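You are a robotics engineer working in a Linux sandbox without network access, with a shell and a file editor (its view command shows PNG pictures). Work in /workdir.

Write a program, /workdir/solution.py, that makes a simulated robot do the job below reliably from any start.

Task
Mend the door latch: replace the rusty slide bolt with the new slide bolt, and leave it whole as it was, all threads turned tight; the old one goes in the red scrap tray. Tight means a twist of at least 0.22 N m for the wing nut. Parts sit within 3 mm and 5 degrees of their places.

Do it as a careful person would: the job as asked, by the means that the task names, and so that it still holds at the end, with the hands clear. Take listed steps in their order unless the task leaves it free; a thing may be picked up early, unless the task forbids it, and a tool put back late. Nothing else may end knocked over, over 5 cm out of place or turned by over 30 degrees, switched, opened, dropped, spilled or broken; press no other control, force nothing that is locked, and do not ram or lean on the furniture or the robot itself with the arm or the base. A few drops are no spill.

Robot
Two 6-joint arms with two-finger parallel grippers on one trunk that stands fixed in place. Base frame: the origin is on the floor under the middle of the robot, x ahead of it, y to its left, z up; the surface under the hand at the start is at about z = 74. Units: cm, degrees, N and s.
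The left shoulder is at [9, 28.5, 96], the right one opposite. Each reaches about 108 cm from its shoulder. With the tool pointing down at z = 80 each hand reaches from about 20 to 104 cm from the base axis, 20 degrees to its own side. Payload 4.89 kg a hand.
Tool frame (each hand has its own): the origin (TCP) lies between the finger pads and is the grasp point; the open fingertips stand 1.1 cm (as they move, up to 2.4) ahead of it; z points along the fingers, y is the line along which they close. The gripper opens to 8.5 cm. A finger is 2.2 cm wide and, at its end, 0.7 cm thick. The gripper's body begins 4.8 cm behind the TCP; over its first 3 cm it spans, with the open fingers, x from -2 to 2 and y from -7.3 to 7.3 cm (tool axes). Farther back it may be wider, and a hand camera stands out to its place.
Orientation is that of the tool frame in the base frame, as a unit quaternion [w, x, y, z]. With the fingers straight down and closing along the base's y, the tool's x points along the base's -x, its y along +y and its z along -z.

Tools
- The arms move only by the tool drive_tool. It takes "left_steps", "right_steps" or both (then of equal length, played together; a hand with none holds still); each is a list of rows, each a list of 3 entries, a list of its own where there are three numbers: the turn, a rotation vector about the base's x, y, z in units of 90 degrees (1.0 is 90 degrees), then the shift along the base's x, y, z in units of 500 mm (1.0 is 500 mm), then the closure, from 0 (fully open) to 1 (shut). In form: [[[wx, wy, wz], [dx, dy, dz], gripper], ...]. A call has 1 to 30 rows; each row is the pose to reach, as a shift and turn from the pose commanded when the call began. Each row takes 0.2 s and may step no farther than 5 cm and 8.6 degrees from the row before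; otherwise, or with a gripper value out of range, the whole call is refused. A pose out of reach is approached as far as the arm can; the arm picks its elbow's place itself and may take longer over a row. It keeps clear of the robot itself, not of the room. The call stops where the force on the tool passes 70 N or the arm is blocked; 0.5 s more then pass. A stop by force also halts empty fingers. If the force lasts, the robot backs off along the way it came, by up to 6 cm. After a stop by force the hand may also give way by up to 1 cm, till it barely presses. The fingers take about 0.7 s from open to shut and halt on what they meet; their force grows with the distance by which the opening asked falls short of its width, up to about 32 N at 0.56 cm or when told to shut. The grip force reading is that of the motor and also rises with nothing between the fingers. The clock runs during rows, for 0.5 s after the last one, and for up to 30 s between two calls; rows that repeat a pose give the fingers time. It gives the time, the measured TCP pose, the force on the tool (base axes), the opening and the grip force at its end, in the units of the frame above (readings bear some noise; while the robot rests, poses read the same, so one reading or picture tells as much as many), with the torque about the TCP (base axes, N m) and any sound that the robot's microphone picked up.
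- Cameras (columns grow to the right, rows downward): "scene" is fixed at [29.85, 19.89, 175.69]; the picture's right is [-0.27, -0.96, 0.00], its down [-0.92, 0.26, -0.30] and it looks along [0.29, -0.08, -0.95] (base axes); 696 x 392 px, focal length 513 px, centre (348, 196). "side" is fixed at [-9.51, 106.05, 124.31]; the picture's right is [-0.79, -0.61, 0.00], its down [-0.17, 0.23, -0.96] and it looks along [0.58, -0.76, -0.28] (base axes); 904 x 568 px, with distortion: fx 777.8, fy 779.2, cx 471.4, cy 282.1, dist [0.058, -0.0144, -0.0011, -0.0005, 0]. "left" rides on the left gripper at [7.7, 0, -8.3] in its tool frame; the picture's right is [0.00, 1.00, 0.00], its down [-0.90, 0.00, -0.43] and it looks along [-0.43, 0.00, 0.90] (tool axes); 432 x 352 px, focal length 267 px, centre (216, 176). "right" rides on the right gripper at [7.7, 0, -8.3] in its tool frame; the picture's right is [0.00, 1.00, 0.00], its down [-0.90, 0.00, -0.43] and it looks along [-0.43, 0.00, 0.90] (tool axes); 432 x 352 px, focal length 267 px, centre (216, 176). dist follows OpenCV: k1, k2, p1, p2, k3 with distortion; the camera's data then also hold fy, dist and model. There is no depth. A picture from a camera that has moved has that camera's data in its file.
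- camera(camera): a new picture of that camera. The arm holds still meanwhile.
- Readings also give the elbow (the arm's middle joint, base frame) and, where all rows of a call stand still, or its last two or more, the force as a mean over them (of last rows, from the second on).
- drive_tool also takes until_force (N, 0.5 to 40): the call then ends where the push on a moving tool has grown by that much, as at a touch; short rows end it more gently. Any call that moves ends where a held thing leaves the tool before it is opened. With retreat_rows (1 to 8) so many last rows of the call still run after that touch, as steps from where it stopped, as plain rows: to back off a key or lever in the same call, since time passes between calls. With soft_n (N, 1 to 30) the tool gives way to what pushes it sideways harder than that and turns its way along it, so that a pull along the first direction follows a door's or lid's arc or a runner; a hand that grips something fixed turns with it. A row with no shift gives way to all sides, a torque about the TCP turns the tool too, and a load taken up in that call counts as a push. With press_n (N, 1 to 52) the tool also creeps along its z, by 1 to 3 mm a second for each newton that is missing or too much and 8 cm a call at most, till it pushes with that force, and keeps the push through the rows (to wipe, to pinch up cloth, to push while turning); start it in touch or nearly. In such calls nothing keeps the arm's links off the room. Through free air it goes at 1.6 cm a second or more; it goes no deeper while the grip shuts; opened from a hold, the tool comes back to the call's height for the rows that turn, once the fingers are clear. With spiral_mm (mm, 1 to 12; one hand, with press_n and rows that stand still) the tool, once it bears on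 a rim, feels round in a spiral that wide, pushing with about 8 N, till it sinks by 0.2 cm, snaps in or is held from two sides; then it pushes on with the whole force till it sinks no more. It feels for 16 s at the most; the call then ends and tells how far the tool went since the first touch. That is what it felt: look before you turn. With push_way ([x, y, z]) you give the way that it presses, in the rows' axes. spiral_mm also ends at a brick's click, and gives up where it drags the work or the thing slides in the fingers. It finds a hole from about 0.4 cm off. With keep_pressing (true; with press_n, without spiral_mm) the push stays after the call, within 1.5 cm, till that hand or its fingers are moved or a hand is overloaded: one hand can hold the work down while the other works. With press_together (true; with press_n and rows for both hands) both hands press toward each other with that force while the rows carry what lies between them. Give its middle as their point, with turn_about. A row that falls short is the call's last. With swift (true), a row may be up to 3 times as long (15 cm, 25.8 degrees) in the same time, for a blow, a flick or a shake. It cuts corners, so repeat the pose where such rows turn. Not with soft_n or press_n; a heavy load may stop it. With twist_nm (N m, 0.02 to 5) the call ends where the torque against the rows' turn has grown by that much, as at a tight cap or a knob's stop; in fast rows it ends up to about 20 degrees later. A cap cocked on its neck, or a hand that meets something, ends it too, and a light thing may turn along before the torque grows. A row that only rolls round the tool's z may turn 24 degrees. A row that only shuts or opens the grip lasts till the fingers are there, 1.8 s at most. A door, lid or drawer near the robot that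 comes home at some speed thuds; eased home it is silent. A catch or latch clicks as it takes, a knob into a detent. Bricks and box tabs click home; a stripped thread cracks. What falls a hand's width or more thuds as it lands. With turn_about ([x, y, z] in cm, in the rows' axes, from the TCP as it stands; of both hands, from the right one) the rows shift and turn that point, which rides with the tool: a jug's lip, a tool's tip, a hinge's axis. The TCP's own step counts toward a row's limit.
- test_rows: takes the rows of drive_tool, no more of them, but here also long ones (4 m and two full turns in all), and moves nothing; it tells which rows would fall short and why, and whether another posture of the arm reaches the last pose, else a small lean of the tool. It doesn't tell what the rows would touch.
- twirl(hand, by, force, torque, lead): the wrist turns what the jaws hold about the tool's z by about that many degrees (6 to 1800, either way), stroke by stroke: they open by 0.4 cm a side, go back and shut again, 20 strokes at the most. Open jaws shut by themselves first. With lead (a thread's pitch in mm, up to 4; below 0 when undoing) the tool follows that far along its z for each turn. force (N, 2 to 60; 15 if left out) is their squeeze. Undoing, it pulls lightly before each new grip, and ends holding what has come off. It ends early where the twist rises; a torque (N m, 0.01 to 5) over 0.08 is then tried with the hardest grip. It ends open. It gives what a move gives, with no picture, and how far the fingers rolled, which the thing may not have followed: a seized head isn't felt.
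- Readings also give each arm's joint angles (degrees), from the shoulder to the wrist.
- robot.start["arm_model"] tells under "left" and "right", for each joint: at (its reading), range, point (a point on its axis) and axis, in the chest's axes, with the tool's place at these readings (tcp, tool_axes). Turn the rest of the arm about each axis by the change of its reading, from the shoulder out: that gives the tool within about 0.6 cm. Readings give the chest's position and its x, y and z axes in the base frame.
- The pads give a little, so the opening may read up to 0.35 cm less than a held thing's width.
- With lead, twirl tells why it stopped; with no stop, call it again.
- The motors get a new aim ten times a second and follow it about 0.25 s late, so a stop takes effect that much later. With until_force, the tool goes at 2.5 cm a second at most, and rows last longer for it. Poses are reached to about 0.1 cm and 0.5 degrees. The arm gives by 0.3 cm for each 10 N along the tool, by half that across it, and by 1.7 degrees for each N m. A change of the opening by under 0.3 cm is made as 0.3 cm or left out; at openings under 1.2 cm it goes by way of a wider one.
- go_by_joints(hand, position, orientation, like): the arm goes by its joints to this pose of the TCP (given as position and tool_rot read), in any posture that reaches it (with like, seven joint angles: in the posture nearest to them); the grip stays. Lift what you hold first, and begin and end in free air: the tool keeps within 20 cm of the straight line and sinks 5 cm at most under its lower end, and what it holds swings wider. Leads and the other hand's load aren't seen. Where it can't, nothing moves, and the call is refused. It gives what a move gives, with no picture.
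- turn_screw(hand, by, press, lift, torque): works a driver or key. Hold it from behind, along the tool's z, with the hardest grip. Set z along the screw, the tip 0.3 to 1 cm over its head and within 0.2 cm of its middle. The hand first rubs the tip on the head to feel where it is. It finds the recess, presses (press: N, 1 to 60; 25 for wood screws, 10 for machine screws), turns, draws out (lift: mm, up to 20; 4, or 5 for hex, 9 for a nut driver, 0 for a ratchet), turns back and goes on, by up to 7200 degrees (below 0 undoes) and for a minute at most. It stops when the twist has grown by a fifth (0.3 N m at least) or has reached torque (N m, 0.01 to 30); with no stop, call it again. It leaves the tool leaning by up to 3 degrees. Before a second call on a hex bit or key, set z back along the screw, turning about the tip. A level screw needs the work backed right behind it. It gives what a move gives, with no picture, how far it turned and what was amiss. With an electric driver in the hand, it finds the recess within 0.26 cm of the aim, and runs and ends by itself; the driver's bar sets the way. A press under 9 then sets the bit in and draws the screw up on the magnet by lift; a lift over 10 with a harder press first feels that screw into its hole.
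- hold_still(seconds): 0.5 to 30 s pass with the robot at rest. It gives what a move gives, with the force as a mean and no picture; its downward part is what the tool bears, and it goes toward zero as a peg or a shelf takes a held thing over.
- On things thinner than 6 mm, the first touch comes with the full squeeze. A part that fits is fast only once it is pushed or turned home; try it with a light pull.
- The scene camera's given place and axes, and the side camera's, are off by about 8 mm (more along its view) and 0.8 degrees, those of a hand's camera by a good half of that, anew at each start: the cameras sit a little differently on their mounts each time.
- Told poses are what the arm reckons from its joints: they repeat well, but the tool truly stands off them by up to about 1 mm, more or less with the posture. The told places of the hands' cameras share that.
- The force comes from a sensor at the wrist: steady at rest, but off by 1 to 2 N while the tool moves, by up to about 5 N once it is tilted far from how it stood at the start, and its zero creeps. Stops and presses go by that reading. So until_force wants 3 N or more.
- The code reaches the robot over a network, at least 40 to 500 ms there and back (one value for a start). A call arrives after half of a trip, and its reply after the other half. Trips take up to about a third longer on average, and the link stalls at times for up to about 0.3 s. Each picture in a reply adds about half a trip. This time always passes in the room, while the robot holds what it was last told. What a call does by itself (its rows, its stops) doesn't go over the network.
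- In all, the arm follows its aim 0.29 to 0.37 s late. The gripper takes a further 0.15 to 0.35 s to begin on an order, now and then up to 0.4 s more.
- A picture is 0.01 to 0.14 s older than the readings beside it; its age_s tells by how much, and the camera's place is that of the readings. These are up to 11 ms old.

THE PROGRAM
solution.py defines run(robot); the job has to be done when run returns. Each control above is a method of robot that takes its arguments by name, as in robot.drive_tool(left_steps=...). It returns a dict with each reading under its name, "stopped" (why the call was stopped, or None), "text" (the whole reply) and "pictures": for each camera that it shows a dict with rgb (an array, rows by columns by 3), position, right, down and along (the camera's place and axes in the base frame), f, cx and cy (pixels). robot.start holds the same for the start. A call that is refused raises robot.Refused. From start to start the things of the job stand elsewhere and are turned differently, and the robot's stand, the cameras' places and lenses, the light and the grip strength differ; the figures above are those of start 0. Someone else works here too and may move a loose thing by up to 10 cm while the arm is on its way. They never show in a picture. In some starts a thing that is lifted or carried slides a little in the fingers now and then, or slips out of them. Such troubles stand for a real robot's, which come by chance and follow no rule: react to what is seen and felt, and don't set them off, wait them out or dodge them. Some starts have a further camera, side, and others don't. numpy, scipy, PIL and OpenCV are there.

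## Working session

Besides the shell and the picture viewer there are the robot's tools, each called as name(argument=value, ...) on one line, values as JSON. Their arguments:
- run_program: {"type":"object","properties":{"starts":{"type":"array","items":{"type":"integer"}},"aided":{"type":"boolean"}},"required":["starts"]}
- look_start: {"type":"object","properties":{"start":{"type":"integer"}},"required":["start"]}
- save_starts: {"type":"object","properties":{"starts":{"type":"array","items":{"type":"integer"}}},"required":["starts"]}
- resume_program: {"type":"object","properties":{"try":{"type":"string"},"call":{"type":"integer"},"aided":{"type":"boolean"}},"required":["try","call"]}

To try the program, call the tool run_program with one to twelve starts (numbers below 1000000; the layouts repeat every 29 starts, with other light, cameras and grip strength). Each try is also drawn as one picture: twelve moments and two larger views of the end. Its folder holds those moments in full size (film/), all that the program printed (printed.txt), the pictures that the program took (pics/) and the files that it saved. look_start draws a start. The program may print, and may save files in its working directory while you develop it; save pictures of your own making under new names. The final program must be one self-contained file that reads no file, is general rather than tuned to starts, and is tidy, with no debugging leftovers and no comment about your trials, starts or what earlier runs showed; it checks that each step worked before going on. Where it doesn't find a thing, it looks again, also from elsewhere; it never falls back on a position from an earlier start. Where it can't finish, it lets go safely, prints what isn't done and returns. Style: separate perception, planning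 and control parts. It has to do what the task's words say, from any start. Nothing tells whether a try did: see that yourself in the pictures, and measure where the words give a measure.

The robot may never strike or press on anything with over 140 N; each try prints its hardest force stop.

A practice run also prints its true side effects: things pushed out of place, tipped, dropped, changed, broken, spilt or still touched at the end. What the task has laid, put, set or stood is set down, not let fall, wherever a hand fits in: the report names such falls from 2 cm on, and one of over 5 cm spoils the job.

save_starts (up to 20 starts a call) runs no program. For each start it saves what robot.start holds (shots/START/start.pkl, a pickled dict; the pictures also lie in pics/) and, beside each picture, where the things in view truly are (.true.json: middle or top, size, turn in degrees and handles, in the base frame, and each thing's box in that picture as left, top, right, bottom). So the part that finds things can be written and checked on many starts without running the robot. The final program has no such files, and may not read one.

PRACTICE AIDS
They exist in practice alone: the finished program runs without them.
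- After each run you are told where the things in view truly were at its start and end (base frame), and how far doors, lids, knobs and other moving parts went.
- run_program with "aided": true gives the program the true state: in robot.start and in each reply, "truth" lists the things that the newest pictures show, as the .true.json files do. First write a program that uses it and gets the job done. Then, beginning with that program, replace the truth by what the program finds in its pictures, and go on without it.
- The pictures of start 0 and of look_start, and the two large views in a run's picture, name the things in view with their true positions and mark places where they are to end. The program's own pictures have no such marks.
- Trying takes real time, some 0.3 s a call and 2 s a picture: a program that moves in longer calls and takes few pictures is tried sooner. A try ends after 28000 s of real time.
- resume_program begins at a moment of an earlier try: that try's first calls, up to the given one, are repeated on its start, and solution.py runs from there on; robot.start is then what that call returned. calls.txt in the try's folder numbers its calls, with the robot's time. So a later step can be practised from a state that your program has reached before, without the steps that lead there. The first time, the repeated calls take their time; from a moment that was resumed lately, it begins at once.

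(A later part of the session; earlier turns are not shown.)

```bash
cd /workdir; cat src/60_job.py
```

```text
# ---------------------------------------------------------------------------
# The job
# ---------------------------------------------------------------------------

TRAVEL_HEIGHT = TABLE + 14.0
HIGH = TABLE + 31.0
NEAR_EDGE = 28.0
HOVER = 4.0
NUT_GRIP = 2.72
CLEAR_OF_WINGS = 4.8
TIGHT = 0.45
ATTEMPTS = 20


class Failure(Exception):
    """The job can't go on."""


class Hands:
    """The two arms, of which one works while the other waits at the side."""

    def __init__(self, robot, kit):
        self.robot, self.kit = robot, kit
        self.arms = {side: Arm(robot, side) for side in ("left", "right")}
        self.latch_for = {}
        self.arm = None

    def use(self, side):
        """Each arm has its own idea of the latch's place, since each reckons a little off."""
        if self.arm is not self.arms[side]:
            self.park()
            self.arm = self.arms[side]
            self.kit.board.pose = self.latch_for.get(side, self.kit.board.pose)
        return self.arm

    def use_for(self, y):
        return self.use("left" if y > -1.0 else "right")

    def park(self):
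        if self.arm is not None:
            self.travel(pose(42, 50 if self.arm.side == "left" else -50, HIGH), WIDE)
            self.arm = None

    @property
    def front(self):
        board = self.kit.board.pose
        return np.inf if board is None else board[0, 3] + FRONT_OF_LEAFLET - 2

    def travel(self, goal, opening):
        """Bring the empty hand up, over and down to a pose."""
        arm = self.arm
        if arm.aim[2, 3] < TRAVEL_HEIGHT - 0.5:
            arm.move(raised(arm.aim, TRAVEL_HEIGHT - arm.aim[2, 3]))
        above = raised(goal, max(TRAVEL_HEIGHT - goal[2, 3], 0))
        arm.move(*route(arm.aim, above, self.front), goal, opening=opening)

    def look_from(self, x, y, z, yaw):
        """A view from there, or from as near as the arm gets while clear of the leaflet."""
        shoulder = np.array([0.0, 40.0 if self.arm.side == "left" else -40.0])
        back = shoulder - (x, y)
        for step in range(0, 30, 2):
            spot = (x, y) + step * back / np.linalg.norm(back)
            goal = pose(*spot, np.clip(TRAVEL_HEIGHT + 2 * (spot[0] - self.front), z, HIGH), yaw)
            if self.arm.reaches(goal):
                break
        self.travel(goal, WIDE)
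        return self.arm.look().blank_out(self.kit.leaflet)


class Finder:
    """Moves the cameras about to find the things."""

    def __init__(self, hands):
        self.hands, self.kit = hands, hands.kit

    def hints(self, thing, centre, radius):
        """Where the scene camera suggests that a thing lies, likeliest first."""
        self.hands.park()
        picture = self.hands.robot.camera(camera="scene")["pictures"]["scene"]
        views = [View(picture).blank_out(self.kit.leaflet).blank_out(self.kit.tray)]
        others = self.kit.besides(thing)
        starts = search(views, thing, others, centre, radius, 0.6, keep=20)
        places = [fit(views, thing, start, others, FLAT, (4, 3, 2)) for start in starts
                  if NEAR_EDGE < start[0, 3] < self.hands.front + 18]
        return sorted(places, key=lambda place: -support(views, thing, place, others)
                      - 0.3 * colour_share(views, thing, place))[:3]

    def survey(self):
        """Find the latch, the tray and the new bolt, and learn how the hands' cameras sit."""
        hands, kit = self.hands, self.kit
        for side in hands.arms:
            hands.use(side)
        hints = self.hints(kit.shut_latch, (65, 0), 35)
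        grid = [pose(x, y) for x in (70, 50) for y in (0, 20, -20)]
        if not any(self.measure_latch(guess) for guess in hints + grid):
            raise Failure("the latch was not found")
        for thing in (kit.tray, kit.new_bolt):
            self.locate(thing, self.hints(thing, kit.board.pose[:2, 3] - (5, 0), 50))

    def measure_latch(self, guess):
        """Fit the latch's place and each hand camera's mount to views from several sides."""
        hands, kit, latch = self.hands, self.kit, self.kit.shut_latch
        x, y = guess[:2, 3]
        hands.use_for(y)
        overviews = [hands.look_from(x - 4, y, HIGH, 0)]
        starts = search(overviews, latch, (), (x, y), 14, 0.3, keep=4)
        _, place = best_fit(overviews, latch, starts, (), FLAT)
        if place is None or colour_share(overviews, latch, place) < 0.5:
            return False
        kit.board.pose = place
        for side in sorted(hands.arms, key=lambda side: side != hands.arm.side):
            mount, views = hands.use(side).mount, []
            mount.error, mount.clarity = np.eye(4), 1.0
            x, y = place[:2, 3]
            for dx, dy, dz, yaw in ((0, 0, 12, 0), (0, 0, 12, -40), (0, 0, 0, -90), (-2, -6, 0, 0),
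                                    (-2, 6, 0, 0), (0, 0, 0, 90)):
                views.append(hands.look_from(x + dx, y + dy, TRAVEL_HEIGHT + dz, yaw))
                place = fit(views, latch, place, (), FLAT, (14, 10, 7, 5, 3, 2), mount=mount)
            scores = [support([view], latch, place) for view in views]
            if np.mean(scores) < LIKELY or min(scores) < 0.65 * max(scores):
                kit.board.pose, hands.latch_for = None, {}
                return False
            kit.board.pose = hands.latch_for[side] = place
            mount.clarity = min(np.mean(scores) / CRISP, 1)
            overviews.append(views[0])
        kit.cover.pose = place @ pose(z=COVER_SEAT)
        kit.old_bolt.pose = place @ pose(0, BOLT_Y, BOLT_SEAT)
        for nut, side in zip(kit.nuts, (-1, 1)):
            nut.pose = place @ pose(side * STUD_OFFSET, 0, NUT_SEAT)
        kit.leaflet.pose = leaflet_pose(overviews, kit)
        return True

    def locate(self, thing, hints=None):
        """Measure a thing's pose: where it should be, and failing that all over the table."""
        for guess in [thing.pose] if hints is None else hints:
            if self.confirm(thing, guess):
                return
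        last = (self.kit.board.pose if thing.pose is None else thing.pose)[:2, 3]
        grid = patch((-26, -12, 2), range(-42, 43, 14), 0)[:, :2] + self.kit.board.pose[:2, 3]
        for centre in sorted([last, *grid], key=lambda point: np.linalg.norm(point - last)):
            self.hands.use_for(centre[1])
            views = [self.hands.look_from(*centre, TABLE + 24, yaw) for yaw in (-45, 45)]
            found = recognise(views, thing, self.kit, centre)
            if found is not None and self.confirm(thing, found):
                return
        raise Failure(f"the {thing.name} was not found")

    def confirm(self, thing, guess):
        """Look at a guessed pose from two sides; follow the thing if it lies farther off."""
        hands, kit = self.hands, self.kit
        for _ in range(3):
            x, y, _ = transform(guess, thing.shape.middle)
            if hands.arm is None or not hands.arm.reaches(pose(x - 6, y, TRAVEL_HEIGHT)):
                hands.use_for(y)
            height = max(TRAVEL_HEIGHT, TABLE + 1.4 * thing.shape.radius)
            across = wrapped(yaw_of(guess), 180)
            views = [hands.look_from(x, y, height, yaw)
                     for yaw in (across - np.copysign(75, across), across)]
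            found = recognise(views, thing, kit, (x, y), guess)
            if found is None:
                return False
            thing.pose = found
            if distance(found, guess) < 3 and abs(wrapped(yaw_of(found) - across, 180)) < 25:
                self.check_latch(views)
                return True
            guess = found
        return True

    def check_latch(self, views):
        """Correct the latch's place for the arm's present posture, if the views show it well."""
        board = self.kit.board
        if np.hypot(*(self.hands.arm.hand - board.pose)[:2, 3]) < 8:
            others = self.kit.besides(board)
            score, place = best_fit(views, board, [self.hands.latch_for[self.hands.arm.side]],
                                    others, SLIGHT, (4, 3, 2))
            if score > LIKELY:
                board.pose = place


class Wrench:
    """Turns a wing nut on its stud by half turns, with the fingers on its hub."""

    def __init__(self, arm, stud, height):
        self.arm, self.stud, self.height = arm, stud, height

    def hand_at(self, yaw):
        return pose(*self.stud.pose[:2, 3], TABLE + self.height + NUT_GRIP, yaw)

    def grip_again(self, yaw):
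        """Let go, roll to that yaw and grip the hub."""
        arm = self.arm
        level = self.hand_at(yaw_of(arm.aim))
        rolls = spread([level, self.hand_at(yaw)], 1, 23)
        stopped = arm.drive(([arm.aim, level], CLEAR_OF_WINGS), (rolls, CLEAR_OF_WINGS),
                            (rolls[-1:] * 2, SHUT))
        if stopped or not 1.3 < arm.width < 2.3:
            raise Setback(stopped or "the wing nut is not between the fingers")

    def turn(self, yaw, step=23, **limits):
        """Turn the gripped nut to that yaw.  Tells whether the turn was stopped."""
        arm = self.arm
        start = yaw_of(arm.aim)
        rolls = spread([arm.aim, arm.aim @ pose(yaw=yaw - start)], 1, step)
        stopped = arm.drive((rolls, SHUT), **limits)
        risen = (yaw_of(arm.aim) - start) / 360 * THREAD_PITCH
        self.height = np.clip(self.height + risen, NUT_SEAT, THREAD_START + 0.1)
        return stopped is not None

    def wind_back(self):
        """Grip the nut again, with as long a clockwise turn ahead as the wrist allows."""
        yaw = yaw_of(self.arm.aim)
        self.grip_again(yaw + 180 if yaw + 180 < MOST_YAW else yaw)

    def turn_in(self, angle):
        if yaw_of(self.arm.aim) - angle < -98:
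            self.wind_back()
        self.turn(yaw_of(self.arm.aim) - angle)

    def on_thread(self):
        """Whether the gripped nut stays on under a light pull; if not, it is lifted off."""
        before = self.arm.aim
        stays = self.arm.feel(raised(before, 0.7), 4, 0.1)
        if stays:
            self.arm.drive(([before], SHUT))
        return stays

    def undo(self):
        """Unscrew the gripped nut; it ends in the fingers, off its thread."""
        if self.height > THREAD_START - 0.15:
            self.turn_in(40)  # A nut that has barely caught the thread jams when turned back.
        for _ in range(24):
            self.turn(90)
            if self.height > THREAD_START - 0.01 and not self.on_thread():
                return
            self.grip_again(-90)
        raise Setback("the wing nut does not come off")

    def start(self, held):
        """Catch the thread with the held nut, which rests on it.  Tells whether it caught."""
        arm = self.arm
        axis = pose(*(arm.aim @ held)[:3, 3], yaw_of(arm.aim))
        pressed = raised(axis, -0.12)
        frames = spread([axis, pressed, pose(*pressed[:3, 3], -90)], 1)
        arm.drive(([frame @ inverse(axis) @ arm.aim for frame in frames], SHUT), twist_nm=0.3)
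        return self.on_thread()

    def do_up(self):
        """Screw the started nut down and tighten it.  Tells whether it got tight."""
        for _ in range(20):
            self.wind_back()
            near_seat = self.height < NUT_SEAT + 0.2
            if self.turn(-90, 8 if near_seat else 23, twist_nm=0.2) and self.tighten():
                return True
        return False

    def tighten(self):
        """Turn on in small steps till the twist stays high enough, or turns out to be low."""
        arm = self.arm
        for _ in range(80):
            self.turn_in(3)
            twists = [arm.twist]
            while len(twists) < 3 and np.mean(twists) > TIGHT:
                arm.set_opening(SHUT)
                twists.append(arm.twist)
            if np.mean(twists) > TIGHT:
                return True
            if yaw_of(arm.aim) < -90 and abs(arm.twist) < 0.1:
                return False
        return False


class Job:
    """Takes the latch apart and puts it together again, checking each step."""

    def __init__(self, robot):
        self.kit = kit = Kit()
        self.hands = Hands(robot, kit)
        self.finder = Finder(self.hands)
        self.studs = [Stud(kit, nut, side) for nut, side in zip(kit.nuts, (-1, 1))]
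        self.channel = Seat(kit, kit.new_bolt, pose(0, BOLT_Y, BOLT_SEAT))
        self.cover_seat = Seat(kit, kit.cover, pose(z=COVER_SEAT))
        self.wishes = {kit.nuts[0]: (-22, -14), kit.nuts[1]: (-15, -14), kit.cover: (-19, 0),
                       kit.old_bolt: (-20, -20), kit.new_bolt: (-20, 20)}
        self.held, self.held_width = None, 0.0

    def steps(self):
        return [("finding the things", self.finder.survey),
                ("taking off the wing nuts", self.take_off_nuts),
                ("taking off the cover", self.take_off_cover),
                ("putting the rusty bolt in the tray", self.scrap_old_bolt),
                ("fitting the new bolt and the cover", self.fit_bolt_and_cover),
                ("tightening the wing nuts", self.put_on_nuts),
                ("checking the latch", self.check)]

    def take_off_nuts(self):
        for nut in self.kit.nuts:
            self.bring(self.spot(nut))

    def take_off_cover(self):
        self.bring(self.spot(self.kit.cover))

    def scrap_old_bolt(self):
        self.finder.locate(self.kit.old_bolt)
        self.bring(Scrap(self.kit, self.kit.old_bolt))

    def fit_bolt_and_cover(self):
        for _ in range(3):
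            self.bring(self.channel)
            self.bring(self.cover_seat)
            self.finder.locate(self.kit.new_bolt)
            if self.channel.holds(0.25):
                return
            self.take_off_cover()
        raise Failure("the new bolt does not stay in its place")

    def put_on_nuts(self):
        for stud in reversed(self.studs):
            self.bring(stud)

    def check(self):
        for seat in (self.cover_seat, self.channel):
            self.finder.locate(seat.thing)
            if not seat.holds(0.3):
                raise Failure(f"the {seat.thing.name} has shifted")

    def spot(self, thing, shunned=()):
        return Spot(self.kit, thing, self.wishes[thing], shunned)

    def bring(self, place):
        """Bring a thing to a place, from wherever it is or falls, till it is seen there."""
        thing = place.thing
        for attempt in range(ATTEMPTS + 1):
            try:
                self.use_arm_for(place)
                if place.anchor is self.kit.tray:
                    self.finder.locate(place.anchor)
                self.finder.locate(thing)
                if place.holds():
                    return
                if attempt < ATTEMPTS:
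                    self.use_arm_for(place)
                    self.transfer(place)
            except Setback as setback:
                print(f"{thing.name}: {setback}")
            self.let_go()
        raise Failure(f"the {thing.name} did not get to its place")

    def use_arm_for(self, place):
        y = place.anchor.pose[1, 3]
        if place.thing is self.kit.new_bolt or place.thing is self.kit.old_bolt:
            y = (y + place.thing.middle[1]) / 2
        self.hands.use_for(y)

    def plan(self, place, arms, grasp_in_use=None):
        """The first of the arms that reaches far enough, with its grasp and offset; or None."""
        ways = list(itertools.islice(transfers(place, grasp_in_use), 20))
        for arm, (grasp, offset, hands) in itertools.product(arms, ways):
            if all(arm.reaches(raised(hand, HOVER)) for hand in hands):
                return arm, grasp, offset
        return None

    def transfer(self, place):
        """One go at it.  A thing that can't go straight there is first laid on the table."""
        thing, hands = place.thing, self.hands
        arms = sorted(hands.arms.values(), key=lambda arm: arm is not hands.arm)
        way = None if place.exact and tilt_of(thing.pose) > 5 else self.plan(place, arms)
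        if way is None:
            place = self.spot(thing)
            way = self.plan(place, arms)
        if way is None:
            self.drag_clear(thing)
            return
        arm, grasp, offset = way
        hands.use(arm.side)
        self.pick(thing, grasp)
        shunned = []
        while not self.put(place, grasp, offset):
            if isinstance(place, Spot):
                shunned.append(offset[:3, 3])
            place = self.spot(thing, shunned)
            way = self.plan(place, [arm], grasp)
            if way is None or len(shunned) > 2:
                raise Setback("there is no room to set it down")
            offset = way[2]

    def drag_clear(self, thing):
        """Draw a thing that can't be gripped where it lies a little way into the open."""
        arm, hands = self.hands.arm, dragging_hands(self.kit, thing)
        if hands is None:
            raise Setback("there is no way to grip it")
        start, goal = hands
        thing.drags.append(thing.middle + (goal - start)[:3, 3])
        self.hands.travel(raised(start, HOVER), SHUT)
        if arm.feel(raised(start, -0.5), 3, 0.2):
            goal[2, 3] = arm.aim[2, 3]
            poses = [arm.aim] * 8 + spread([arm.aim, goal], 0.2)
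            arm.drive((poses, SHUT), press_n=6, until_force=14)
        arm.move(raised(arm.hand, HOVER))

    def pick(self, thing, grasp):
        """Grip a thing, and unscrew it if it is a nut on a stud."""
        arm, others = self.hands.arm, self.kit.besides(thing)
        self.hands.travel(thing.pose @ grasp.hand @ pose(z=HOVER), grasp.opening)
        play = (0.3, 0.3, 1e-4, 1e-4, 1e-4, 3)
        score, seen = best_fit([arm.look()], thing, [thing.pose], others, play, (5, 3, 2))
        if score < LIKELY - 0.1 or distance(seen, thing.pose) > 0.5:
            raise Setback("it is no longer where it was")
        thing.pose = seen

        hand, wrench = thing.pose @ grasp.hand, None
        if thing.on_stud:
            thing.stud.tight, wrench = False, Wrench(arm, thing.stud, thing.pose[2, 3] - TABLE)
            hand = wrench.hand_at(yaw_of(hand))
        arm.move(hand @ pose(z=HOVER - 1))
        if arm.feel(hand, 5, 0.4) and distance(arm.aim, hand) > 0.3:
            thing.misses.append(hand)
            raise Setback("the fingers met something on their way down")
        arm.set_opening(SHUT)
        if not arm.grips(0, grasp.width + 0.5):
            thing.misses.append(hand)
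            raise Setback("the fingers missed it")

        if wrench:
            wrench.undo()
            self.held = inverse(grasp.hand)
        else:
            aside = transform(inverse(arm.hand) @ thing.pose, grasp.pinch)[1]
            centred = nudged(thing.pose, -aside * arm.hand[:3, 1])
            score, seen = best_fit([arm.look()], thing, [centred], others, play, (5, 3, 2))
            self.held = inverse(arm.hand) @ (seen if score > LIKELY else centred)
        thing.pose, self.held_width = arm.hand @ self.held, arm.width

    def expect_in_hand(self, thing):
        thing.pose = self.hands.arm.hand @ self.held
        if not self.hands.arm.grips(self.held_width - 0.35, self.held_width + 0.35):
            raise Setback("it slipped in the fingers")

    def carry(self, place, grasp, offset):
        """Lift the held thing and take it to just above its place."""
        arm, thing = self.hands.arm, place.thing
        start, goal = arm.aim, place.anchor.pose @ offset @ inverse(self.held)
        path = carrying_path(place, self.held, grasp.width, start, goal)
        try:
            if arm.feel(path[0], 14, 0.5):
                thing.misses.append(start)
                raise Setback("it is stuck")
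            arm.move(*path)
        finally:
            self.expect_in_hand(thing)

    def put(self, place, grasp, offset):
        """Carry the held thing to a place and lower it in.  Tells whether it got there."""
        arm, thing, tray = self.hands.arm, place.thing, self.kit.tray
        self.carry(place, grasp, offset)
        for shift in place.shifts:
            view = arm.look()
            if place.exact:
                score, seen = pose_in_hand(view, thing, thing.pose)
                if score < LIKELY:
                    return False
                thing.pose, self.held = seen, inverse(arm.hand) @ seen
                self.finder.check_latch([view])
            elif place.anchor is tray and colour_share([view], tray, tray.pose) < 0.5:
                return False

            goal = nudged(place.anchor.pose @ offset, shift)
            hand = goal @ inverse(self.held)
            try:
                arm.move(raised(hand, arm.aim[2, 3] - hand[2, 3]))
                touched = arm.feel(raised(hand, -1.5), 3, 0.2)
            finally:
                self.expect_in_hand(thing)
            if touched and thing.pose[2, 3] < goal[2, 3] + place.gap and self.fasten(place):
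                self.held = None
                return True
            arm.move(raised(arm.aim, 0.9))
            self.expect_in_hand(thing)
        return False

    def fasten(self, place):
        """Screw a nut on and tighten it; other things need nothing.  Tells whether it stays."""
        if isinstance(place, Stud):
            wrench = Wrench(self.hands.arm, place, THREAD_START - THREAD_PITCH / 2)
            if not wrench.start(self.held):
                return False
            self.held, place.thing.pose = None, place.pose
            place.tight = wrench.do_up()
            place.thing.pose = wrench.hand_at(yaw_of(self.hands.arm.aim) - 90) @ pose(z=-NUT_GRIP)
        return True

    def let_go(self):
        """Set down whatever is held, open the fingers and draw them back."""
        arm = self.hands.arm
        if arm is None or arm.opening == WIDE:
            return
        if self.held is not None and arm.width > 0.2:
            arm.feel(raised(arm.aim, -10), 3, 0.3)
        self.held = None
        if arm.opening == SHUT:
            arm.set_opening(max(arm.width + 1.5, 2.5))
        arm.drive((spread([arm.aim, arm.aim @ pose(z=HOVER)], 1.5), arm.opening))


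def run(robot):
    job = Job(robot)
    steps = job.steps()
    try:
        while steps:
            steps[0][1]()
            steps.pop(0)
        print("The latch is mended.")
    except (Failure, Setback, robot.Refused) as trouble:
        print(f"Stopped: {trouble}.  Not done: {'; '.join(name for name, _ in steps)}.")
    try:
        job.let_go()
        job.hands.park()
    except (Setback, robot.Refused) as trouble:
        print(f"The hand could not be parked: {trouble}.")
```

```bash
cd /workdir; sed -n 168,240p src/20_models.py; sed -n 1,112p src/30_perception.py; cat dev/wrap.py dev/tb.py dev/sm.py
```

```text
def cover():
    leans = [pose(pitch=pitch, roll=roll)
             for pitch, roll in itertools.product(both_ways(12, 24, 36), repeat=2)]
    grasps = upright_grasps((0, CYLINDER_Y, 1.7), 3.2, range(0, 360, 30), (15, 30), 20)
    return Thing("cover", Shape(*cover_parts()), "brass", ring(circle(0, CYLINDER_Y, 0.8, 8), 2.72),
                 grasps, leans)


def wing_nut():
    brass = np.vstack([patch((-0.6, 0.6), (0,), 0.85), patch((0,), (-1.4, 1.4), 1.4)])
    leans = [pose(pitch=pitch) @ pose(yaw=spin)
             for pitch in both_ways(30, 60, 90, 122, 160)[1:] for spin in both_ways(20, 50) + [90]]
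    pinches = [((0, -2.03, 1.5), (0, 2.03, 1.5)), ((-0.83, 0, 0.7), (0.83, 0, 0.7)),
               ((0, 0, 0), (0, 0, 1.95))]
    for side in (-1, 1):
        pinches += [((-0.16, side * 1.6, 1.6), (0.16, side * 1.6, 1.6)),
                    ((0, side * 1.92, 1.07), (0, side * 1.1, 1.88))]
    return Thing("wing nut", nut_shape(), "brass", brass,
                 upright_grasps((0, 0, 1.52), 1.67, (90, -90), (20,)), leans, pinches, period=180)


class Kit:
    """All things of the job."""

    def __init__(self):
        paint = patch((-6, -4.5, 4.5, 6), (-8, 7.5, 10, 12.5), 2.3)
        self.shut_latch = Thing("latch", shut_latch_shape(), "yellow", paint)
        self.board = Thing("latch", Shape(*board_parts(), spacing=0.6), "yellow", paint)
        self.cover, self.nuts = cover(), [wing_nut(), wing_nut()]
        self.old_bolt, self.new_bolt = bolt("rusty bolt", "rust"), bolt("new bolt", "grey")
        self.tray = Thing("scrap tray", tray_shape(), "red",
                          patch((-11, -4, 4, 11), (-5.5, 5.5), TRAY_FLOOR), period=180)
        self.leaflet = Thing("leaflet", leaflet_shape(), "cream",
                             patch((0.5,), np.linspace(-20, 20, 12), 1.0))

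    def besides(self, thing=None):
        """The other things whose places are known."""
        things = [self.board, self.cover, self.old_bolt, self.new_bolt, self.tray, self.leaflet,
                  *self.nuts]
        return [other for other in things if other is not thing and other.pose is not None]

    def levels_for(self, thing, point):
        """The heights at which a thing can lie flat there: on the ground, or in its seat."""
        in_tray = thing is not self.tray and self.tray.pose is not None and np.all(
            np.abs(transform(inverse(self.tray.pose), point)[:2]) < TRAY_HALF_SIZE)
        return TABLE + np.array([TRAY_FLOOR * in_tray, BOLT_SEAT, COVER_SEAT, NUT_SEAT])


class Terrain:
    """How high the known things stand, each widened by a margin."""

    CELL = 0.2
    CORNER = np.array([0.0, -80.0])
    SIZE = np.array([600, 800])

    def __init__(self, things, margin):
        heights = np.full(self.SIZE, TABLE, np.float32)
        for thing in things:
            points = transform(thing.pose, thing.shape.surface)
            np.maximum.at(heights, self.cells(points), points[:, 2])
        width = 2 * round(margin / self.CELL) + 1
        self.heights = cv2.dilate(
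            heights, cv2.getStructuringElement(cv2.MORPH_ELLIPSE, (width, width)))

    def cells(self, points):
        index = np.rint((points[:, :2] - self.CORNER) / self.CELL).astype(int)
        return tuple(np.clip(index, 0, self.SIZE - 1).T)

    def headroom(self, shape, place):
        """How far a shape at that place could sink before it touches."""
        points = transform(place, shape.surface)
        return (points[:, 2] - self.heights[self.cells(points)]).min()

# ---------------------------------------------------------------------------
# Perception: from pictures to poses
# ---------------------------------------------------------------------------

DIRECTIONS = 12

# Hue range (degrees) and saturation range of each colour, after white balance.
COLOURS = {"yellow": (43, 62, 0.4, 1), "brass": (26, 44, 0.4, 1), "rust": (3, 24, 0.3, 0.75),
           "red": (-15, 8, 0.4, 1), "cream": (15, 70, 0.08, 1), "grey": (-180, 180, 0, 0.25)}

# How far a fit may move a thing along (cm) and about (degrees) x, y and z.
FREE = (2, 2, 2, 20, 20, 20)
FLAT = (2, 2, 1e-4, 1e-4, 1e-4, 20)
SLIGHT = (0.2, 0.2, 1e-4, 1e-4, 1e-4, 0.5)
MOUNT_PLAY = (0.5, 0.5, 0.7, 0.7, 0.7, 0.7)

# Shares of a thing's edges that must show: to correct its pose, to take it as found,
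# and to try no other pose.  The last is what a good camera shows of the latch.
LIKELY = 0.42
FOUND = 0.5
SURE = 0.68
CRISP = 0.76


def camera_pose(picture):
    frame = pose(*picture["position"])
    axes = np.column_stack([picture["right"], picture["down"], picture["along"]])
    frame[:3, :3] = Rotation.from_matrix(axes).as_matrix()
    return frame


class Mount:
    """How a camera sits on its hand: as the robot tells it, and how far it is off that.

    Its `clarity` is below 1 if blur and grain hide edges that a good camera would show.
    """

    def __init__(self, told):
        self.told, self.error, self.clarity = told, np.eye(4), 1.0


class View:
    """One picture, with the camera's place and the picture's edges and colours."""

    def __init__(self, picture, mount=None, hand=np.eye(4), opening=None):
        self.rgb = np.asarray(picture["rgb"])[..., :3].astype(np.float32)
        self.mount, self.hand = mount or Mount(camera_pose(picture)), hand
        self.focal, self.centre = picture["f"], np.array([picture["cx"], picture["cy"]]) - 0.5

        smooth = cv2.GaussianBlur(np.log(self.rgb + 30), (0, 0), 0.7)
        gx, gy = cv2.Scharr(smooth, -1, 1, 0) / 32, cv2.Scharr(smooth, -1, 0, 1) / 32
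        products = np.dstack([(gx * gx).mean(2), (gx * gy).mean(2), (gy * gy).mean(2)])
        self.tensor = cv2.GaussianBlur(products, (0, 0), 0.6)
        self.noise = max(np.sqrt(np.median(products[..., 0] + products[..., 2])), 0.003)

        self.free = np.zeros(self.rgb.shape[:2], np.uint8)
        self.free[3:-3, 3:-3] = 1
        if opening is not None:
            for solid in gripper_shape(round(opening, 1)).solids:
                cv2.fillConvexPoly(self.free, self.outline(transform(hand, solid.corners)), 0)
            self.free = cv2.erode(self.free, np.ones((5, 5), np.uint8))

    @property
    def frame(self):
        return self.hand @ self.mount.told @ self.mount.error

    def project(self, points):
        local = transform(inverse(self.frame), points)
        return local[..., :2] / np.maximum(local[..., 2:], 0.1) * self.focal + self.centre

    def outline(self, points):
        return cv2.convexHull(np.rint(self.project(points)).astype(np.int32))

    def blank_out(self, thing):
        """Ignore the part of the picture that a thing covers, if its place is known."""
        if thing.pose is not None:
            points = transform(thing.pose, thing.shape.points)
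            points = points[transform(inverse(self.frame), points)[:, 2] > 2]
            if len(points):
                outline = self.outline(points)
                cv2.fillConvexPoly(self.free, outline, 0)
                cv2.polylines(self.free, [outline], True, 0, self.free.shape[1] // 30)
        return self

    def cells(self, pixels):
        """Row and column indices; pixels beyond the picture fall on its masked border."""
        height, width = self.free.shape
        index = np.rint(np.clip(pixels, 0, (width - 1, height - 1))).astype(int)
        return index[..., 1], index[..., 0]

    def tinted(self, colour):
        """A map that is 1 where the picture has that colour."""
        rgb = cv2.GaussianBlur(self.rgb, (0, 0), 0.8) + 1
        brightest = rgb.max(2)
        neutral = (rgb.min(2) > 0.75 * brightest) & (brightest > 60) & (brightest < 240)
        if neutral.sum() > 500:
            rgb /= np.median(rgb[neutral] / brightest[neutral][:, None], axis=0)
        hue, saturation, _ = cv2.split(cv2.cvtColor(rgb, cv2.COLOR_RGB2HSV))
        hue = wrapped(hue)
        low, high, pale, full = COLOURS[colour]
        inside = (hue >= low) & (hue <= high) & (saturation >= pale) & (saturation <= full)
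        return inside.astype(np.uint8) * self.free

    def quality(self, strength):
        return strength ** 2 / (strength ** 2 + (3 * self.noise) ** 2)

    def seen_edges(self, thing, place, others):
        """Edge points of a thing at that place that show: points, pixels, normals, weights."""
        shape, eye = thing.shape, self.frame[:3, 3]
        index = np.flatnonzero(shape.facing(transform(inverse(place), eye)))
        points = transform(place, shape.points[index])


# ======================= practice wrapper (not part of the final program) ===================
import pickle as _pk, time as _tm, traceback as _tb
np.set_printoptions(precision=2, suppress=True, linewidth=200)
_LOG = open("log.txt", "w")
_S = dict(n=0, calls=0, truth={}, job=None, clock=0.0, drops=0)
def _log(*a):
    print("[%d %.0f]" % (_S["calls"], _S["clock"]), *a, file=_LOG, flush=True)
def _sh(P):
    return "None" if P is None else "(%.2f %.2f %.2f y%.1f t%.1f)" % (*P[:3, 3], yaw_of(P), tilt_of(P))
_NAMES = {"wing nut": "wing nut", "cover": "latch cover", "rusty bolt": "rusty slide bolt", "new bolt": "new slide bolt", "scrap tray": "red scrap tray"}
def _vs(thing):
    out = ""
    best = None
    for t in _S["truth"].get(_NAMES.get(thing.name), []):
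        if thing.pose is None: break
        d = thing.middle - t["centre"]
        if best is None or np.linalg.norm(d) < np.linalg.norm(best[0]): best = d, t
    if best: out = " err %s yaw %.1f truetilt %.1f" % (best[0], wrapped(yaw_of(thing.pose) - best[1]["yaw"] - 90, 180), best[1]["tilt"])
    return out
class _Proxy:
    def __init__(self, robot):
        self._r = robot; self.Refused = robot.Refused; self.start = robot.start; self._last = robot.start
    def _note(self, r):
        _S["calls"] += 1
        if "clock" in r: _S["clock"] = r["clock"]
        if r.get("truth"):
            new = {}
            for t in r["truth"]:
                if "centre" in t: new.setdefault(t["name"], []).append(t)
            _S["truth"] = new
    def camera(self, camera):
        r = self._r.camera(camera=camera); self._note(r); _S["n"] += 1
        job = _S["job"]; kit = job.kit
        st = {k: v for k, v in self._last.items() if k not in ("pictures", "truth", "arm_model")}
        d = dict(pictures=r["pictures"], truth=r.get("truth"), state=st,
                 kit={k: getattr(kit, k).pose for k in ("board", "cover", "old_bolt", "new_bolt", "tray", "leaflet")}, nuts=[n.pose for n in kit.nuts],
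                 mount=job.hands.arms[camera].mount.error.copy() if camera != "scene" else None, clarity=job.hands.arms[camera].mount.clarity if camera != "scene" else 1, told=job.hands.arms[camera].mount.told if camera != "scene" else None, reply={k: v for k, v in r.items() if k not in ("pictures", "truth")}, held=getattr(job, "held", None))
        who = [f.name for f in _tb.extract_stack()[-6:-1] if f.name not in ("look", "look_from", "<listcomp>", "wrapper")][-1]
        name = "%03d_%s_%s.pkl" % (_S["n"], who, camera[0])
        _pk.dump(d, open(name, "wb")); _log("   pic", name)
        return r
    def test_rows(self, **kw):
        r = self._r.test_rows(**kw); _S["calls"] += 1
        if "every row is in reach" not in r["text"]: _log("   test:", r["text"][:200].replace("\n", " "))
        return r
    def __getattr__(self, name):
        def call(**kw):
            try: r = getattr(self._r, name)(**kw)
            except self.Refused as e:
                _log("REFUSED", name, e, kw); raise
            self._note(r); self._last = r
            side = "left" if "left_steps" in kw or kw.get("hand") == "left" else "right"
            rows = kw.get(side + "_steps", [])
            w, x, y, z = r[side + "_tool_rot"]; H = pose(*r[side + "_position"]); H[:3, :3] = Rotation.from_quat([x, y, z, w]).as_matrix() @ np.diag([-1, 1, -1])
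            extra = " | ".join(l for l in r["text"].split("\n") if not l.startswith(("left_", "right_", "chest", "clock", "left joints", "right joints", "stopped in", "truth")))
            who = [f.name for f in _tb.extract_stack()[-5:-1] if f.name not in ("drive", "wrapper")]
            _log("    ", side[0], "<".join(who[::-1][:2]), len(rows), {k: v for k, v in kw.items() if not k.endswith("steps")} or "", _sh(H), "w%.2f" % r[side + "_width"],
                 "F", np.array(r[side + "_ft_force"]), "M", np.array(r[side + "_moment"]), (r["stopped"] or "")[:60], extra[:200])
            return r
        return call
def _trace(owner, name, after=None, before=None):
    f = owner[name] if isinstance(owner, dict) else getattr(owner, name)
    def wrapper(*a, **k):
        if before: before(*a, **k)
        t = _tm.process_time()
        try: r = f(*a, **k)
        except Exception as e:
            _log(name, "raised", repr(e)); raise
        if after: _log(name, after(r, *a, **k), "cpu %.1f" % (_tm.process_time() - t))
        return r
    if isinstance(owner, dict): owner[name] = wrapper
    else: setattr(owner, name, wrapper)
_G = globals()
def _top(r): return max(r, key=lambda e: e[0], default=(0, None))
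_trace(_G, "fits", lambda r, v, th, st, *a, **k: "  %s n%d %.2f %s" % (th.name, len(st), _top(r)[0], _sh(_top(r)[1])))
_trace(_G, "recognise", lambda r, v, th, *a, **k: "%s %s" % (th.name, _sh(r)))
_trace(_G, "pose_in_hand", lambda r, v, th, ex: "%s %.2f %s expected %s%s" % (th.name, r[0], _sh(r[1]), _sh(ex), _vs(type("T", (), dict(name=th.name, pose=r[1], middle=transform(r[1], th.shape.middle)))) if r[1] is not None else ""))
_trace(_G, "leaflet_pose", lambda r, *a: _sh(r))
_trace(Finder, "hints", lambda r, s, th, *a: "%s %s" % (th.name, [_sh(p) for p in r]))
_trace(Finder, "measure_latch", lambda r, s, g: "%s %s" % (r, {k: _sh(v) + " c%.2f" % s.hands.arms[k].mount.clarity for k, v in s.hands.latch_for.items()}))
_trace(Finder, "locate", lambda r, s, th, *a: "%s %s%s" % (th.name, _sh(th.pose), _vs(th)))
_trace(Job, "plan", lambda r, s, place, *a, **k: "%s %s -> %s" % (type(place).__name__, place.thing.name, r and (r[0].side, _sh(r[1].hand), r[1].width, _sh(r[2]))))
_trace(Job, "pick", lambda r, s, th, g: "%s held %s%s" % (th.name, _sh(s.held), _vs(th)))
_trace(Job, "put", lambda r, s, place, *a: "%s %s %s" % (place.thing.name, r, _sh(place.thing.pose)))
_trace(Job, "bring", lambda r, s, place: "=== %s %s done" % (place.thing.name, type(place).__name__))
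for _n in ("undo", "start", "do_up", "tighten", "on_thread"):
    if hasattr(Wrench, _n): _trace(Wrench, _n, lambda r, s, *a: "%s h%.2f" % (r, s.height))
_init = Job.__init__
def _job_init(self, robot):
    _S["job"] = self; _init(self, robot)
Job.__init__ = _job_init
_run = run
def run(robot):
    try: _run(_Proxy(robot))
    except Exception:
        _log(_tb.format_exc()); print(_tb.format_exc()[-900:])
    print("calls", _S["calls"], "clock", _S["clock"], "pics", _S["n"])
import sys,glob,re
tot=0
for d in sorted(glob.glob(f'runs/{sys.argv[1]}_start*')):
    if len(sys.argv)>2 and d.split('start')[1] not in sys.argv[2:]: continue
    print('==',d); on=False; line=''
    for l in open(d+'/log.txt'):
        l=re.sub(r' cpu.*','',l.strip())
        if 'INJECT' in l: on=True; print(line); line=' * '+l[:l.index(']')+1]; continue
        if not on: continue
        m=re.search(r'\] locate wing nut \((\S+) (\S+) (\S+) y(\S+) t(\S+)\) err \[(.*)\]',l)
        if m:
            e=max(abs(float(x)) for x in m[6].split())
            line+=' @(%.0f,%.0f,%.1f t%.0f%s)'%(float(m[1]),float(m[2]),float(m[3])-74,float(m[5]),' E%.1f'%e if e>.25 else '')
        m=re.search(r'plan Spot wing nut -> \(.(\w+)., .\((.*?)\)., (?:np.float64\()?([\d.]+)\)?, .\((.*?)\)',l)
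        if m: line+=' g%s/%s'%(m[3],m[4].split()[-1][:-2])
        if 'DRAG' in l: line+=' DRAG'
        m=re.search(r"(pick|put|drag_clear) raised Setback\('(.*)'\)",l)
        if m: line+=' !'+m[1]+':'+{'the fingers missed it':'MISS','it slipped in the fingers':'SLIP','there is no way to grip it':'NOWAY','it is no longer where it was':'GONE','the fingers met something on their way down':'MET'}.get(m[2],m[2])
        if 'RECOVERED' in l: line+=' OK '+l.split()[-2]; on=False
    print(line)
import sys,glob,re
# compact summary of the logs of one run
for d in sorted(glob.glob(f'runs/{sys.argv[1]}_start*'),key=lambda d:int(d.split('start')[1])):
    print('==',d)
    for l in open(d+'/log.txt'):
        l=l.strip(); show=False
        if ' raised ' in l and not re.search(r'\] (bring|locate) raised',l): show=True
        if 'INJECT' in l or 'REFUSED' in l or 'Traceback' in l or 'left the tool' in l: show=True
        if re.search(r'\] (put .* False|start False|do_up False|tighten False|measure_latch False|recognise .* None|plan .* None)',l): show=True
        m=re.search(r'pose_in_hand (.*?) (\d\.\d\d) \((.*?)\) expected \((.*?)\)(?: err \[(.*?)\] yaw (\S+))?',l)
        if m:
            a,b=[[float(x.strip('yt')) for x in m[k].split()] for k in (3,4)]
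            e=[float(x) for x in m[5].split()] if m[5] else [0,0,0]
            if float(m[2])<.45 or b[2]-a[2]>.3 or max(map(abs,e))>.3 or a[4]>2:
                print('   ',l[:l.index(']')+1],'inhand',m[1],m[2],'slid %.2f dxy %.2f %.2f tilt %.1f'%(b[2]-a[2],a[0]-b[0],a[1]-b[1],a[4]),'err',e,m[6])
        m=re.search(r'\] locate (.*?) \(.* t(\S+)\) err \[(.*?)\] yaw (\S+) truetilt (\S+)',l)
        if m:
            e=[float(x) for x in m[3].split()]
            if 'tray' in m[1]: e=e[:2]
            if max(map(abs,e))>.3 or abs(float(m[4]))>3 or float(m[5])>2 or float(m[2])>2: show=True
        if show: print('   ',re.sub(r' cpu.*','',l)[:170])
```

run_program(starts=[377,378,379,380,381,382,383,384,385,386,387,388], aided=true)

```text
start 377: the program ran to its end; ended at 919 s after 508 calls; force stops 0; side effects: none; picture: runs/022_start377/film.png
truly, at the start (base frame, cm): new slide bolt middle [57.8, 30.5, 76.0], turned -159.0 degrees; latch cover middle [69.5, 10.0, 78.7], turned -90.0 degrees; wing nut middle [65.1, 10.0, 78.8], turned -90.0 degrees; wing nut middle [73.9, 10.0, 78.8], turned -90.0 degrees; rusty slide bolt middle [69.5, 10.8, 78.6], turned -90.0 degrees; red scrap tray top [70.5, -17.5, 74.4], turned -90.0 degrees; red scrap tray middle [70.5, -17.5, 75.5], turned -90.0 degrees; leaflet middle [92.7, 14.8, 87.3], turned -93.0 degrees
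truly, at the end (base frame, cm): new slide bolt middle [57.8, 30.5, 76.0], turned -159.0 degrees; latch cover middle [69.5, 10.0, 78.8], turned -90.0 degrees; wing nut middle [47.5, -3.8, 75.1], turned -45.0 degrees; wing nut middle [73.9, 10.0, 78.8], turned -90.0 degrees; rusty slide bolt middle [69.5, 10.7, 78.6], turned -89.0 degrees; red scrap tray top [70.5, -17.5, 74.4], turned -90.0 degrees
wing nut: it slipped in the fingers
wing nut: the fingers missed it
Stopped: harness done.  Not done: tumble.
calls 508 clock 918.9 pics 111

start 378: the program ran to its end; ended at 520 s after 332 calls; force stops 0; side effects: none; picture: runs/022_start378/film.png
truly, at the start (base frame, cm): new slide bolt middle [73.1, 25.3, 76.0], turned -78.0 degrees; latch cover middle [74.5, -5.0, 78.7], turned -90.0 degrees; wing nut middle [70.1, -5.0, 78.8], turned -90.0 degrees; wing nut middle [78.9, -5.0, 78.8], turned -90.0 degrees; rusty slide bolt middle [74.5, -4.2, 78.6], turned -90.0 degrees; red scrap tray top [75.5, -32.5, 74.4], turned -90.0 degrees; red scrap tray middle [75.5, -32.5, 75.5], turned -90.0 degrees
truly, at the end (base frame, cm): new slide bolt middle [73.1, 25.3, 76.0], turned -78.0 degrees; latch cover middle [74.5, -5.0, 78.7], turned -90.0 degrees; wing nut middle [70.1, -5.0, 78.8], turned -90.0 degrees; wing nut middle [78.9, -5.0, 78.8], turned -90.0 degrees; rusty slide bolt middle [74.5, -4.2, 78.6], turned -90.0 degrees; red scrap tray top [75.5, -32.5, 74.4], turned -90.0 degrees
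Stopped: the wing nut did not get to its place.  Not done: tumble.
calls 332 clock 520.3 pics 62

start 379: the program ran to its end; ended at 947 s after 587 calls; force stops 0; side effects: none; picture: runs/022_start379/film.png
truly, at the start (base frame, cm): new slide bolt middle [43.0, 23.5, 76.0], turned 92.0 degrees; latch cover middle [69.5, 10.0, 78.7], turned -90.0 degrees; wing nut middle [65.1, 10.0, 78.8], turned -90.0 degrees; wing nut middle [73.9, 10.0, 78.8], turned -90.0 degrees; rusty slide bolt middle [69.5, 10.8, 78.6], turned -90.0 degrees; red scrap tray top [70.5, -17.5, 74.4], turned -90.0 degrees; red scrap tray middle [70.5, -17.5, 75.5], turned -90.0 degrees
truly, at the end (base frame, cm): new slide bolt middle [43.0, 23.5, 76.0], turned 92.0 degrees; latch cover middle [69.5, 10.0, 78.8], turned -90.0 degrees; wing nut middle [47.6, -4.3, 75.1], turned -88.0 degrees; wing nut middle [73.9, 10.0, 78.8], turned -90.0 degrees; rusty slide bolt middle [69.5, 10.7, 78.6], turned -90.0 degrees; red scrap tray top [70.5, -17.5, 74.4], turned -90.0 degrees
wing nut: it is no longer where it was
Stopped: harness done.  Not done: tumble.
calls 587 clock 946.9 pics 137

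start 380: the program ran to its end; ended at 932 s after 604 calls; force stops 0; side effects: none; picture: runs/022_start380/film.png
truly, at the start (base frame, cm): new slide bolt middle [63.7, 34.1, 76.0], turned -178.0 degrees; latch cover middle [74.5, -5.0, 78.7], turned -90.0 degrees; wing nut middle [70.1, -5.0, 78.8], turned -90.0 degrees; wing nut middle [78.9, -5.0, 78.8], turned -90.0 degrees; rusty slide bolt middle [74.5, -4.2, 78.6], turned -90.0 degrees; red scrap tray top [75.5, -32.5, 74.4], turned -90.0 degrees; red scrap tray middle [75.5, -32.5, 75.5], turned -90.0 degrees
truly, at the end (base frame, cm): new slide bolt middle [63.7, 34.1, 76.0], turned -178.0 degrees; latch cover middle [74.5, -5.0, 78.8], turned -90.0 degrees; wing nut middle [52.8, -18.9, 75.1], turned -179.0 degrees; wing nut middle [78.9, -5.0, 78.8], turned -90.0 degrees; rusty slide bolt middle [74.5, -3.0, 78.6], turned -89.0 degrees; red scrap tray top [75.5, -32.5, 74.4], turned -90.0 degrees
wing nut: it slipped in the fingers
wing nut: the fingers missed it
wing nut: the fingers missed it
Stopped: harness done.  Not done: tumble.
calls 604 clock 931.9 pics 137

start 381: the program ran to its end; ended at 1219 s after 686 calls; force stops 0; side effects: none; picture: runs/022_start381/film.png
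truly, at the start (base frame, cm): new slide bolt middle [48.4, 9.7, 76.0], turned 111.0 degrees; latch cover middle [69.5, -5.0, 78.7], turned -90.0 degrees; wing nut middle [65.1, -5.0, 78.8], turned -90.0 degrees; wing nut middle [73.9, -5.0, 78.8], turned -90.0 degrees; rusty slide bolt middle [69.5, -4.2, 78.6], turned -90.0 degrees; red scrap tray top [70.5, -32.5, 74.4], turned -90.0 degrees; red scrap tray middle [70.5, -32.5, 75.5], turned -90.0 degrees; leaflet middle [90.4, 2.5, 87.3], turned -90.0 degrees
truly, at the end (base frame, cm): new slide bolt middle [48.4, 9.7, 76.0], turned 111.0 degrees; latch cover middle [69.5, -5.0, 78.8], turned -90.0 degrees; wing nut middle [47.5, -19.3, 75.1], turned 89.0 degrees; wing nut middle [73.9, -5.0, 78.8], turned -90.0 degrees; rusty slide bolt middle [69.5, -4.3, 78.6], turned -89.0 degrees; red scrap tray top [70.5, -32.5, 74.4], turned -90.0 degrees
wing nut: the fingers met something on their way down
wing nut: the fingers missed it
Stopped: harness done.  Not done: tumble.
calls 686 clock 1218.8 pics 145

start 382: the program ran to its end; ended at 1010 s after 664 calls; force stops 0; side effects: none; picture: runs/022_start382/film.png
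truly, at the start (base frame, cm): new slide bolt middle [57.1, -6.9, 76.0], turned -45.0 degrees; latch cover middle [74.5, -10.0, 78.7], turned -90.0 degrees; wing nut middle [70.1, -10.0, 78.8], turned -90.0 degrees; wing nut middle [78.9, -10.0, 78.8], turned -90.0 degrees; rusty slide bolt middle [74.5, -9.2, 78.6], turned -90.0 degrees; red scrap tray top [75.5, -37.5, 74.4], turned -90.0 degrees; red scrap tray middle [75.5, -37.5, 75.5], turned -90.0 degrees
truly, at the end (base frame, cm): new slide bolt middle [57.1, -6.6, 76.0], turned -44.0 degrees; latch cover middle [74.5, -10.0, 78.8], turned -90.0 degrees; wing nut middle [52.8, -24.0, 75.1], turned -5.0 degrees; wing nut middle [78.9, -10.0, 78.8], turned -90.0 degrees; rusty slide bolt middle [74.5, -9.3, 78.6], turned -90.0 degrees; red scrap tray top [75.5, -37.5, 74.4], turned -90.0 degrees
wing nut: it slipped in the fingers
Stopped: harness done.  Not done: tumble.
calls 664 clock 1009.9 pics 150

start 383: the program ran to its end; ended at 970 s after 503 calls; force stops 0; side effects: none; picture: runs/022_start383/film.png
truly, at the start (base frame, cm): new slide bolt middle [72.6, 35.3, 76.0], turned 133.0 degrees; latch cover middle [69.5, 0.0, 78.7], turned -90.0 degrees; wing nut middle [65.1, 0.0, 78.8], turned -90.0 degrees; wing nut middle [73.9, 0.0, 78.8], turned -90.0 degrees; rusty slide bolt middle [69.5, 0.8, 78.6], turned -90.0 degrees; red scrap tray top [70.5, -27.5, 74.4], turned -90.0 degrees; red scrap tray middle [70.5, -27.5, 75.5], turned -90.0 degrees
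truly, at the end (base frame, cm): new slide bolt middle [72.6, 35.3, 76.0], turned 133.0 degrees; latch cover middle [69.5, 0.0, 78.8], turned -90.0 degrees; wing nut middle [47.6, -13.9, 75.1], turned 90.0 degrees; wing nut middle [73.9, 0.0, 78.8], turned -90.0 degrees; rusty slide bolt middle [69.5, 0.8, 78.6], turned -90.0 degrees; red scrap tray top [70.5, -27.5, 74.4], turned -90.0 degrees
Stopped: harness done.  Not done: tumble.
calls 503 clock 969.4 pics 114

start 384: the program ran to its end; ended at 1403 s after 835 calls; force stops 0; side effects: none; picture: runs/022_start384/film.png
truly, at the start (base frame, cm): new slide bolt middle [60.8, 23.2, 76.0], turned -167.0 degrees; latch cover middle [69.5, 5.0, 78.7], turned -90.0 degrees; wing nut middle [65.1, 5.0, 78.8], turned -90.0 degrees; wing nut middle [73.9, 5.0, 78.8], turned -90.0 degrees; rusty slide bolt middle [69.5, 5.8, 78.6], turned -90.0 degrees; red scrap tray top [70.5, -22.5, 74.4], turned -90.0 degrees; red scrap tray middle [70.5, -22.5, 75.5], turned -90.0 degrees
truly, at the end (base frame, cm): new slide bolt middle [60.8, 23.2, 76.0], turned -167.0 degrees; latch cover middle [69.5, 5.0, 78.8], turned -90.0 degrees; wing nut middle [65.5, -3.5, 77.1], turned 37.0 degrees; wing nut middle [73.9, 5.0, 78.8], turned -90.0 degrees; rusty slide bolt middle [69.5, 7.3, 78.6], turned -90.0 degrees; red scrap tray top [70.5, -22.5, 74.4], turned -90.0 degrees
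wing nut: it slipped in the fingers
wing nut: it slipped in the fingers
wing nut: it is stuck
wing nut: it is stuck
wing nut: it slipped in the fingers
wing nut: it is stuck
Stopped: the wing nut did not get to its place.  Not done: tumble.
calls 835 clock 1402.9 pics 152

start 385: the program ran to its end; ended at 944 s after 564 calls; force stops 0; side effects: none; picture: runs/022_start385/film.png
truly, at the start (base frame, cm): new slide bolt middle [70.8, 34.4, 76.0], turned -8.0 degrees; latch cover middle [69.5, 5.0, 78.7], turned -90.0 degrees; wing nut middle [65.1, 5.0, 78.8], turned -90.0 degrees; wing nut middle [73.9, 5.0, 78.8], turned -90.0 degrees; rusty slide bolt middle [69.5, 5.8, 78.6], turned -90.0 degrees; red scrap tray top [70.5, -22.5, 74.4], turned -90.0 degrees; red scrap tray middle [70.5, -22.5, 75.5], turned -90.0 degrees; leaflet middle [93.9, 9.6, 87.3], turned -86.0 degrees
truly, at the end (base frame, cm): new slide bolt middle [70.8, 34.4, 76.0], turned -8.0 degrees; latch cover middle [69.5, 5.0, 78.8], turned -90.0 degrees; wing nut middle [47.5, -9.1, 75.1], turned -94.0 degrees; wing nut middle [73.9, 5.0, 78.8], turned -90.0 degrees; rusty slide bolt middle [69.5, 5.7, 78.6], turned -91.0 degrees; red scrap tray top [70.5, -22.5, 74.4], turned -90.0 degrees
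wing nut: the fingers missed it
wing nut: the fingers missed it
Stopped: harness done.  Not done: tumble.
calls 564 clock 944.1 pics 121

start 386: the program ran to its end; ended at 922 s after 544 calls; force stops 0; side effects: none; picture: runs/022_start386/film.png
truly, at the start (base frame, cm): new slide bolt middle [61.8, 21.7, 76.0], turned -106.0 degrees; latch cover middle [74.5, -5.0, 78.7], turned -90.0 degrees; wing nut middle [70.1, -5.0, 78.8], turned -90.0 degrees; wing nut middle [78.9, -5.0, 78.8], turned -90.0 degrees; rusty slide bolt middle [74.5, -4.2, 78.6], turned -90.0 degrees; red scrap tray top [75.5, -32.5, 74.4], turned -90.0 degrees; red scrap tray middle [75.5, -32.5, 75.5], turned -90.0 degrees
truly, at the end (base frame, cm): new slide bolt middle [61.8, 21.7, 76.0], turned -106.0 degrees; latch cover middle [74.5, -5.0, 78.8], turned -90.0 degrees; wing nut middle [52.6, -19.0, 75.1], turned -89.0 degrees; wing nut middle [78.9, -5.0, 78.8], turned -90.0 degrees; rusty slide bolt middle [74.5, -4.2, 78.6], turned -90.0 degrees; red scrap tray top [75.5, -32.5, 74.4], turned -90.0 degrees
Stopped: harness done.  Not done: tumble.
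calls 544 clock 921.8 pics 123

start 387: the program ran to its end; ended at 1090 s after 595 calls; force stops 0; side effects: none; picture: runs/022_start387/film.png
truly, at the start (base frame, cm): new slide bolt middle [72.9, 17.5, 76.0], turned -8.0 degrees; latch cover middle [69.5, -5.0, 78.7], turned -90.0 degrees; wing nut middle [65.1, -5.0, 78.8], turned -90.0 degrees; wing nut middle [73.9, -5.0, 78.8], turned -90.0 degrees; rusty slide bolt middle [69.5, -4.2, 78.6], turned -90.0 degrees; red scrap tray top [70.5, -32.5, 74.4], turned -90.0 degrees; red scrap tray middle [70.5, -32.5, 75.5], turned -90.0 degrees
truly, at the end (base frame, cm): new slide bolt middle [72.9, 17.5, 76.0], turned -8.0 degrees; latch cover middle [69.5, -5.0, 78.8], turned -90.0 degrees; wing nut middle [47.3, -18.8, 75.1], turned -177.0 degrees; wing nut middle [73.9, -5.0, 78.8], turned -90.0 degrees; rusty slide bolt middle [69.5, -4.1, 78.6], turned -89.0 degrees; red scrap tray top [70.5, -32.5, 74.4], turned -90.0 degrees
wing nut: it slipped in the fingers
wing nut: it slipped in the fingers
wing nut: it slipped in the fingers
wing nut: it slipped in the fingers
Stopped: harness done.  Not done: tumble.
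calls 595 clock 1090.2 pics 129

start 388: the program ran to its end; ended at 921 s after 607 calls; force stops 0; side effects: none; picture: runs/022_start388/film.png
truly, at the start (base frame, cm): new slide bolt middle [67.6, 31.0, 76.0], turned 39.0 degrees; latch cover middle [79.5, 10.0, 78.7], turned -90.0 degrees; wing nut middle [75.1, 10.0, 78.8], turned -90.0 degrees; wing nut middle [83.9, 10.0, 78.8], turned -90.0 degrees; rusty slide bolt middle [79.5, 10.8, 78.6], turned -90.0 degrees; red scrap tray top [80.5, -17.5, 74.4], turned -90.0 degrees; red scrap tray middle [80.5, -17.5, 75.5], turned -90.0 degrees
truly, at the end (base frame, cm): new slide bolt middle [67.6, 31.0, 76.0], turned 39.0 degrees; latch cover middle [79.5, 10.0, 78.8], turned -90.0 degrees; wing nut middle [57.2, -3.8, 75.1], turned 90.0 degrees; wing nut middle [83.9, 10.0, 78.8], turned -90.0 degrees; rusty slide bolt middle [79.5, 10.8, 78.6], turned -90.0 degrees; red scrap tray top [80.5, -17.5, 74.4], turned -90.0 degrees
wing nut: it slipped in the fingers
Stopped: harness done.  Not done: tumble.
calls 607 clock 921.1 pics 139
```

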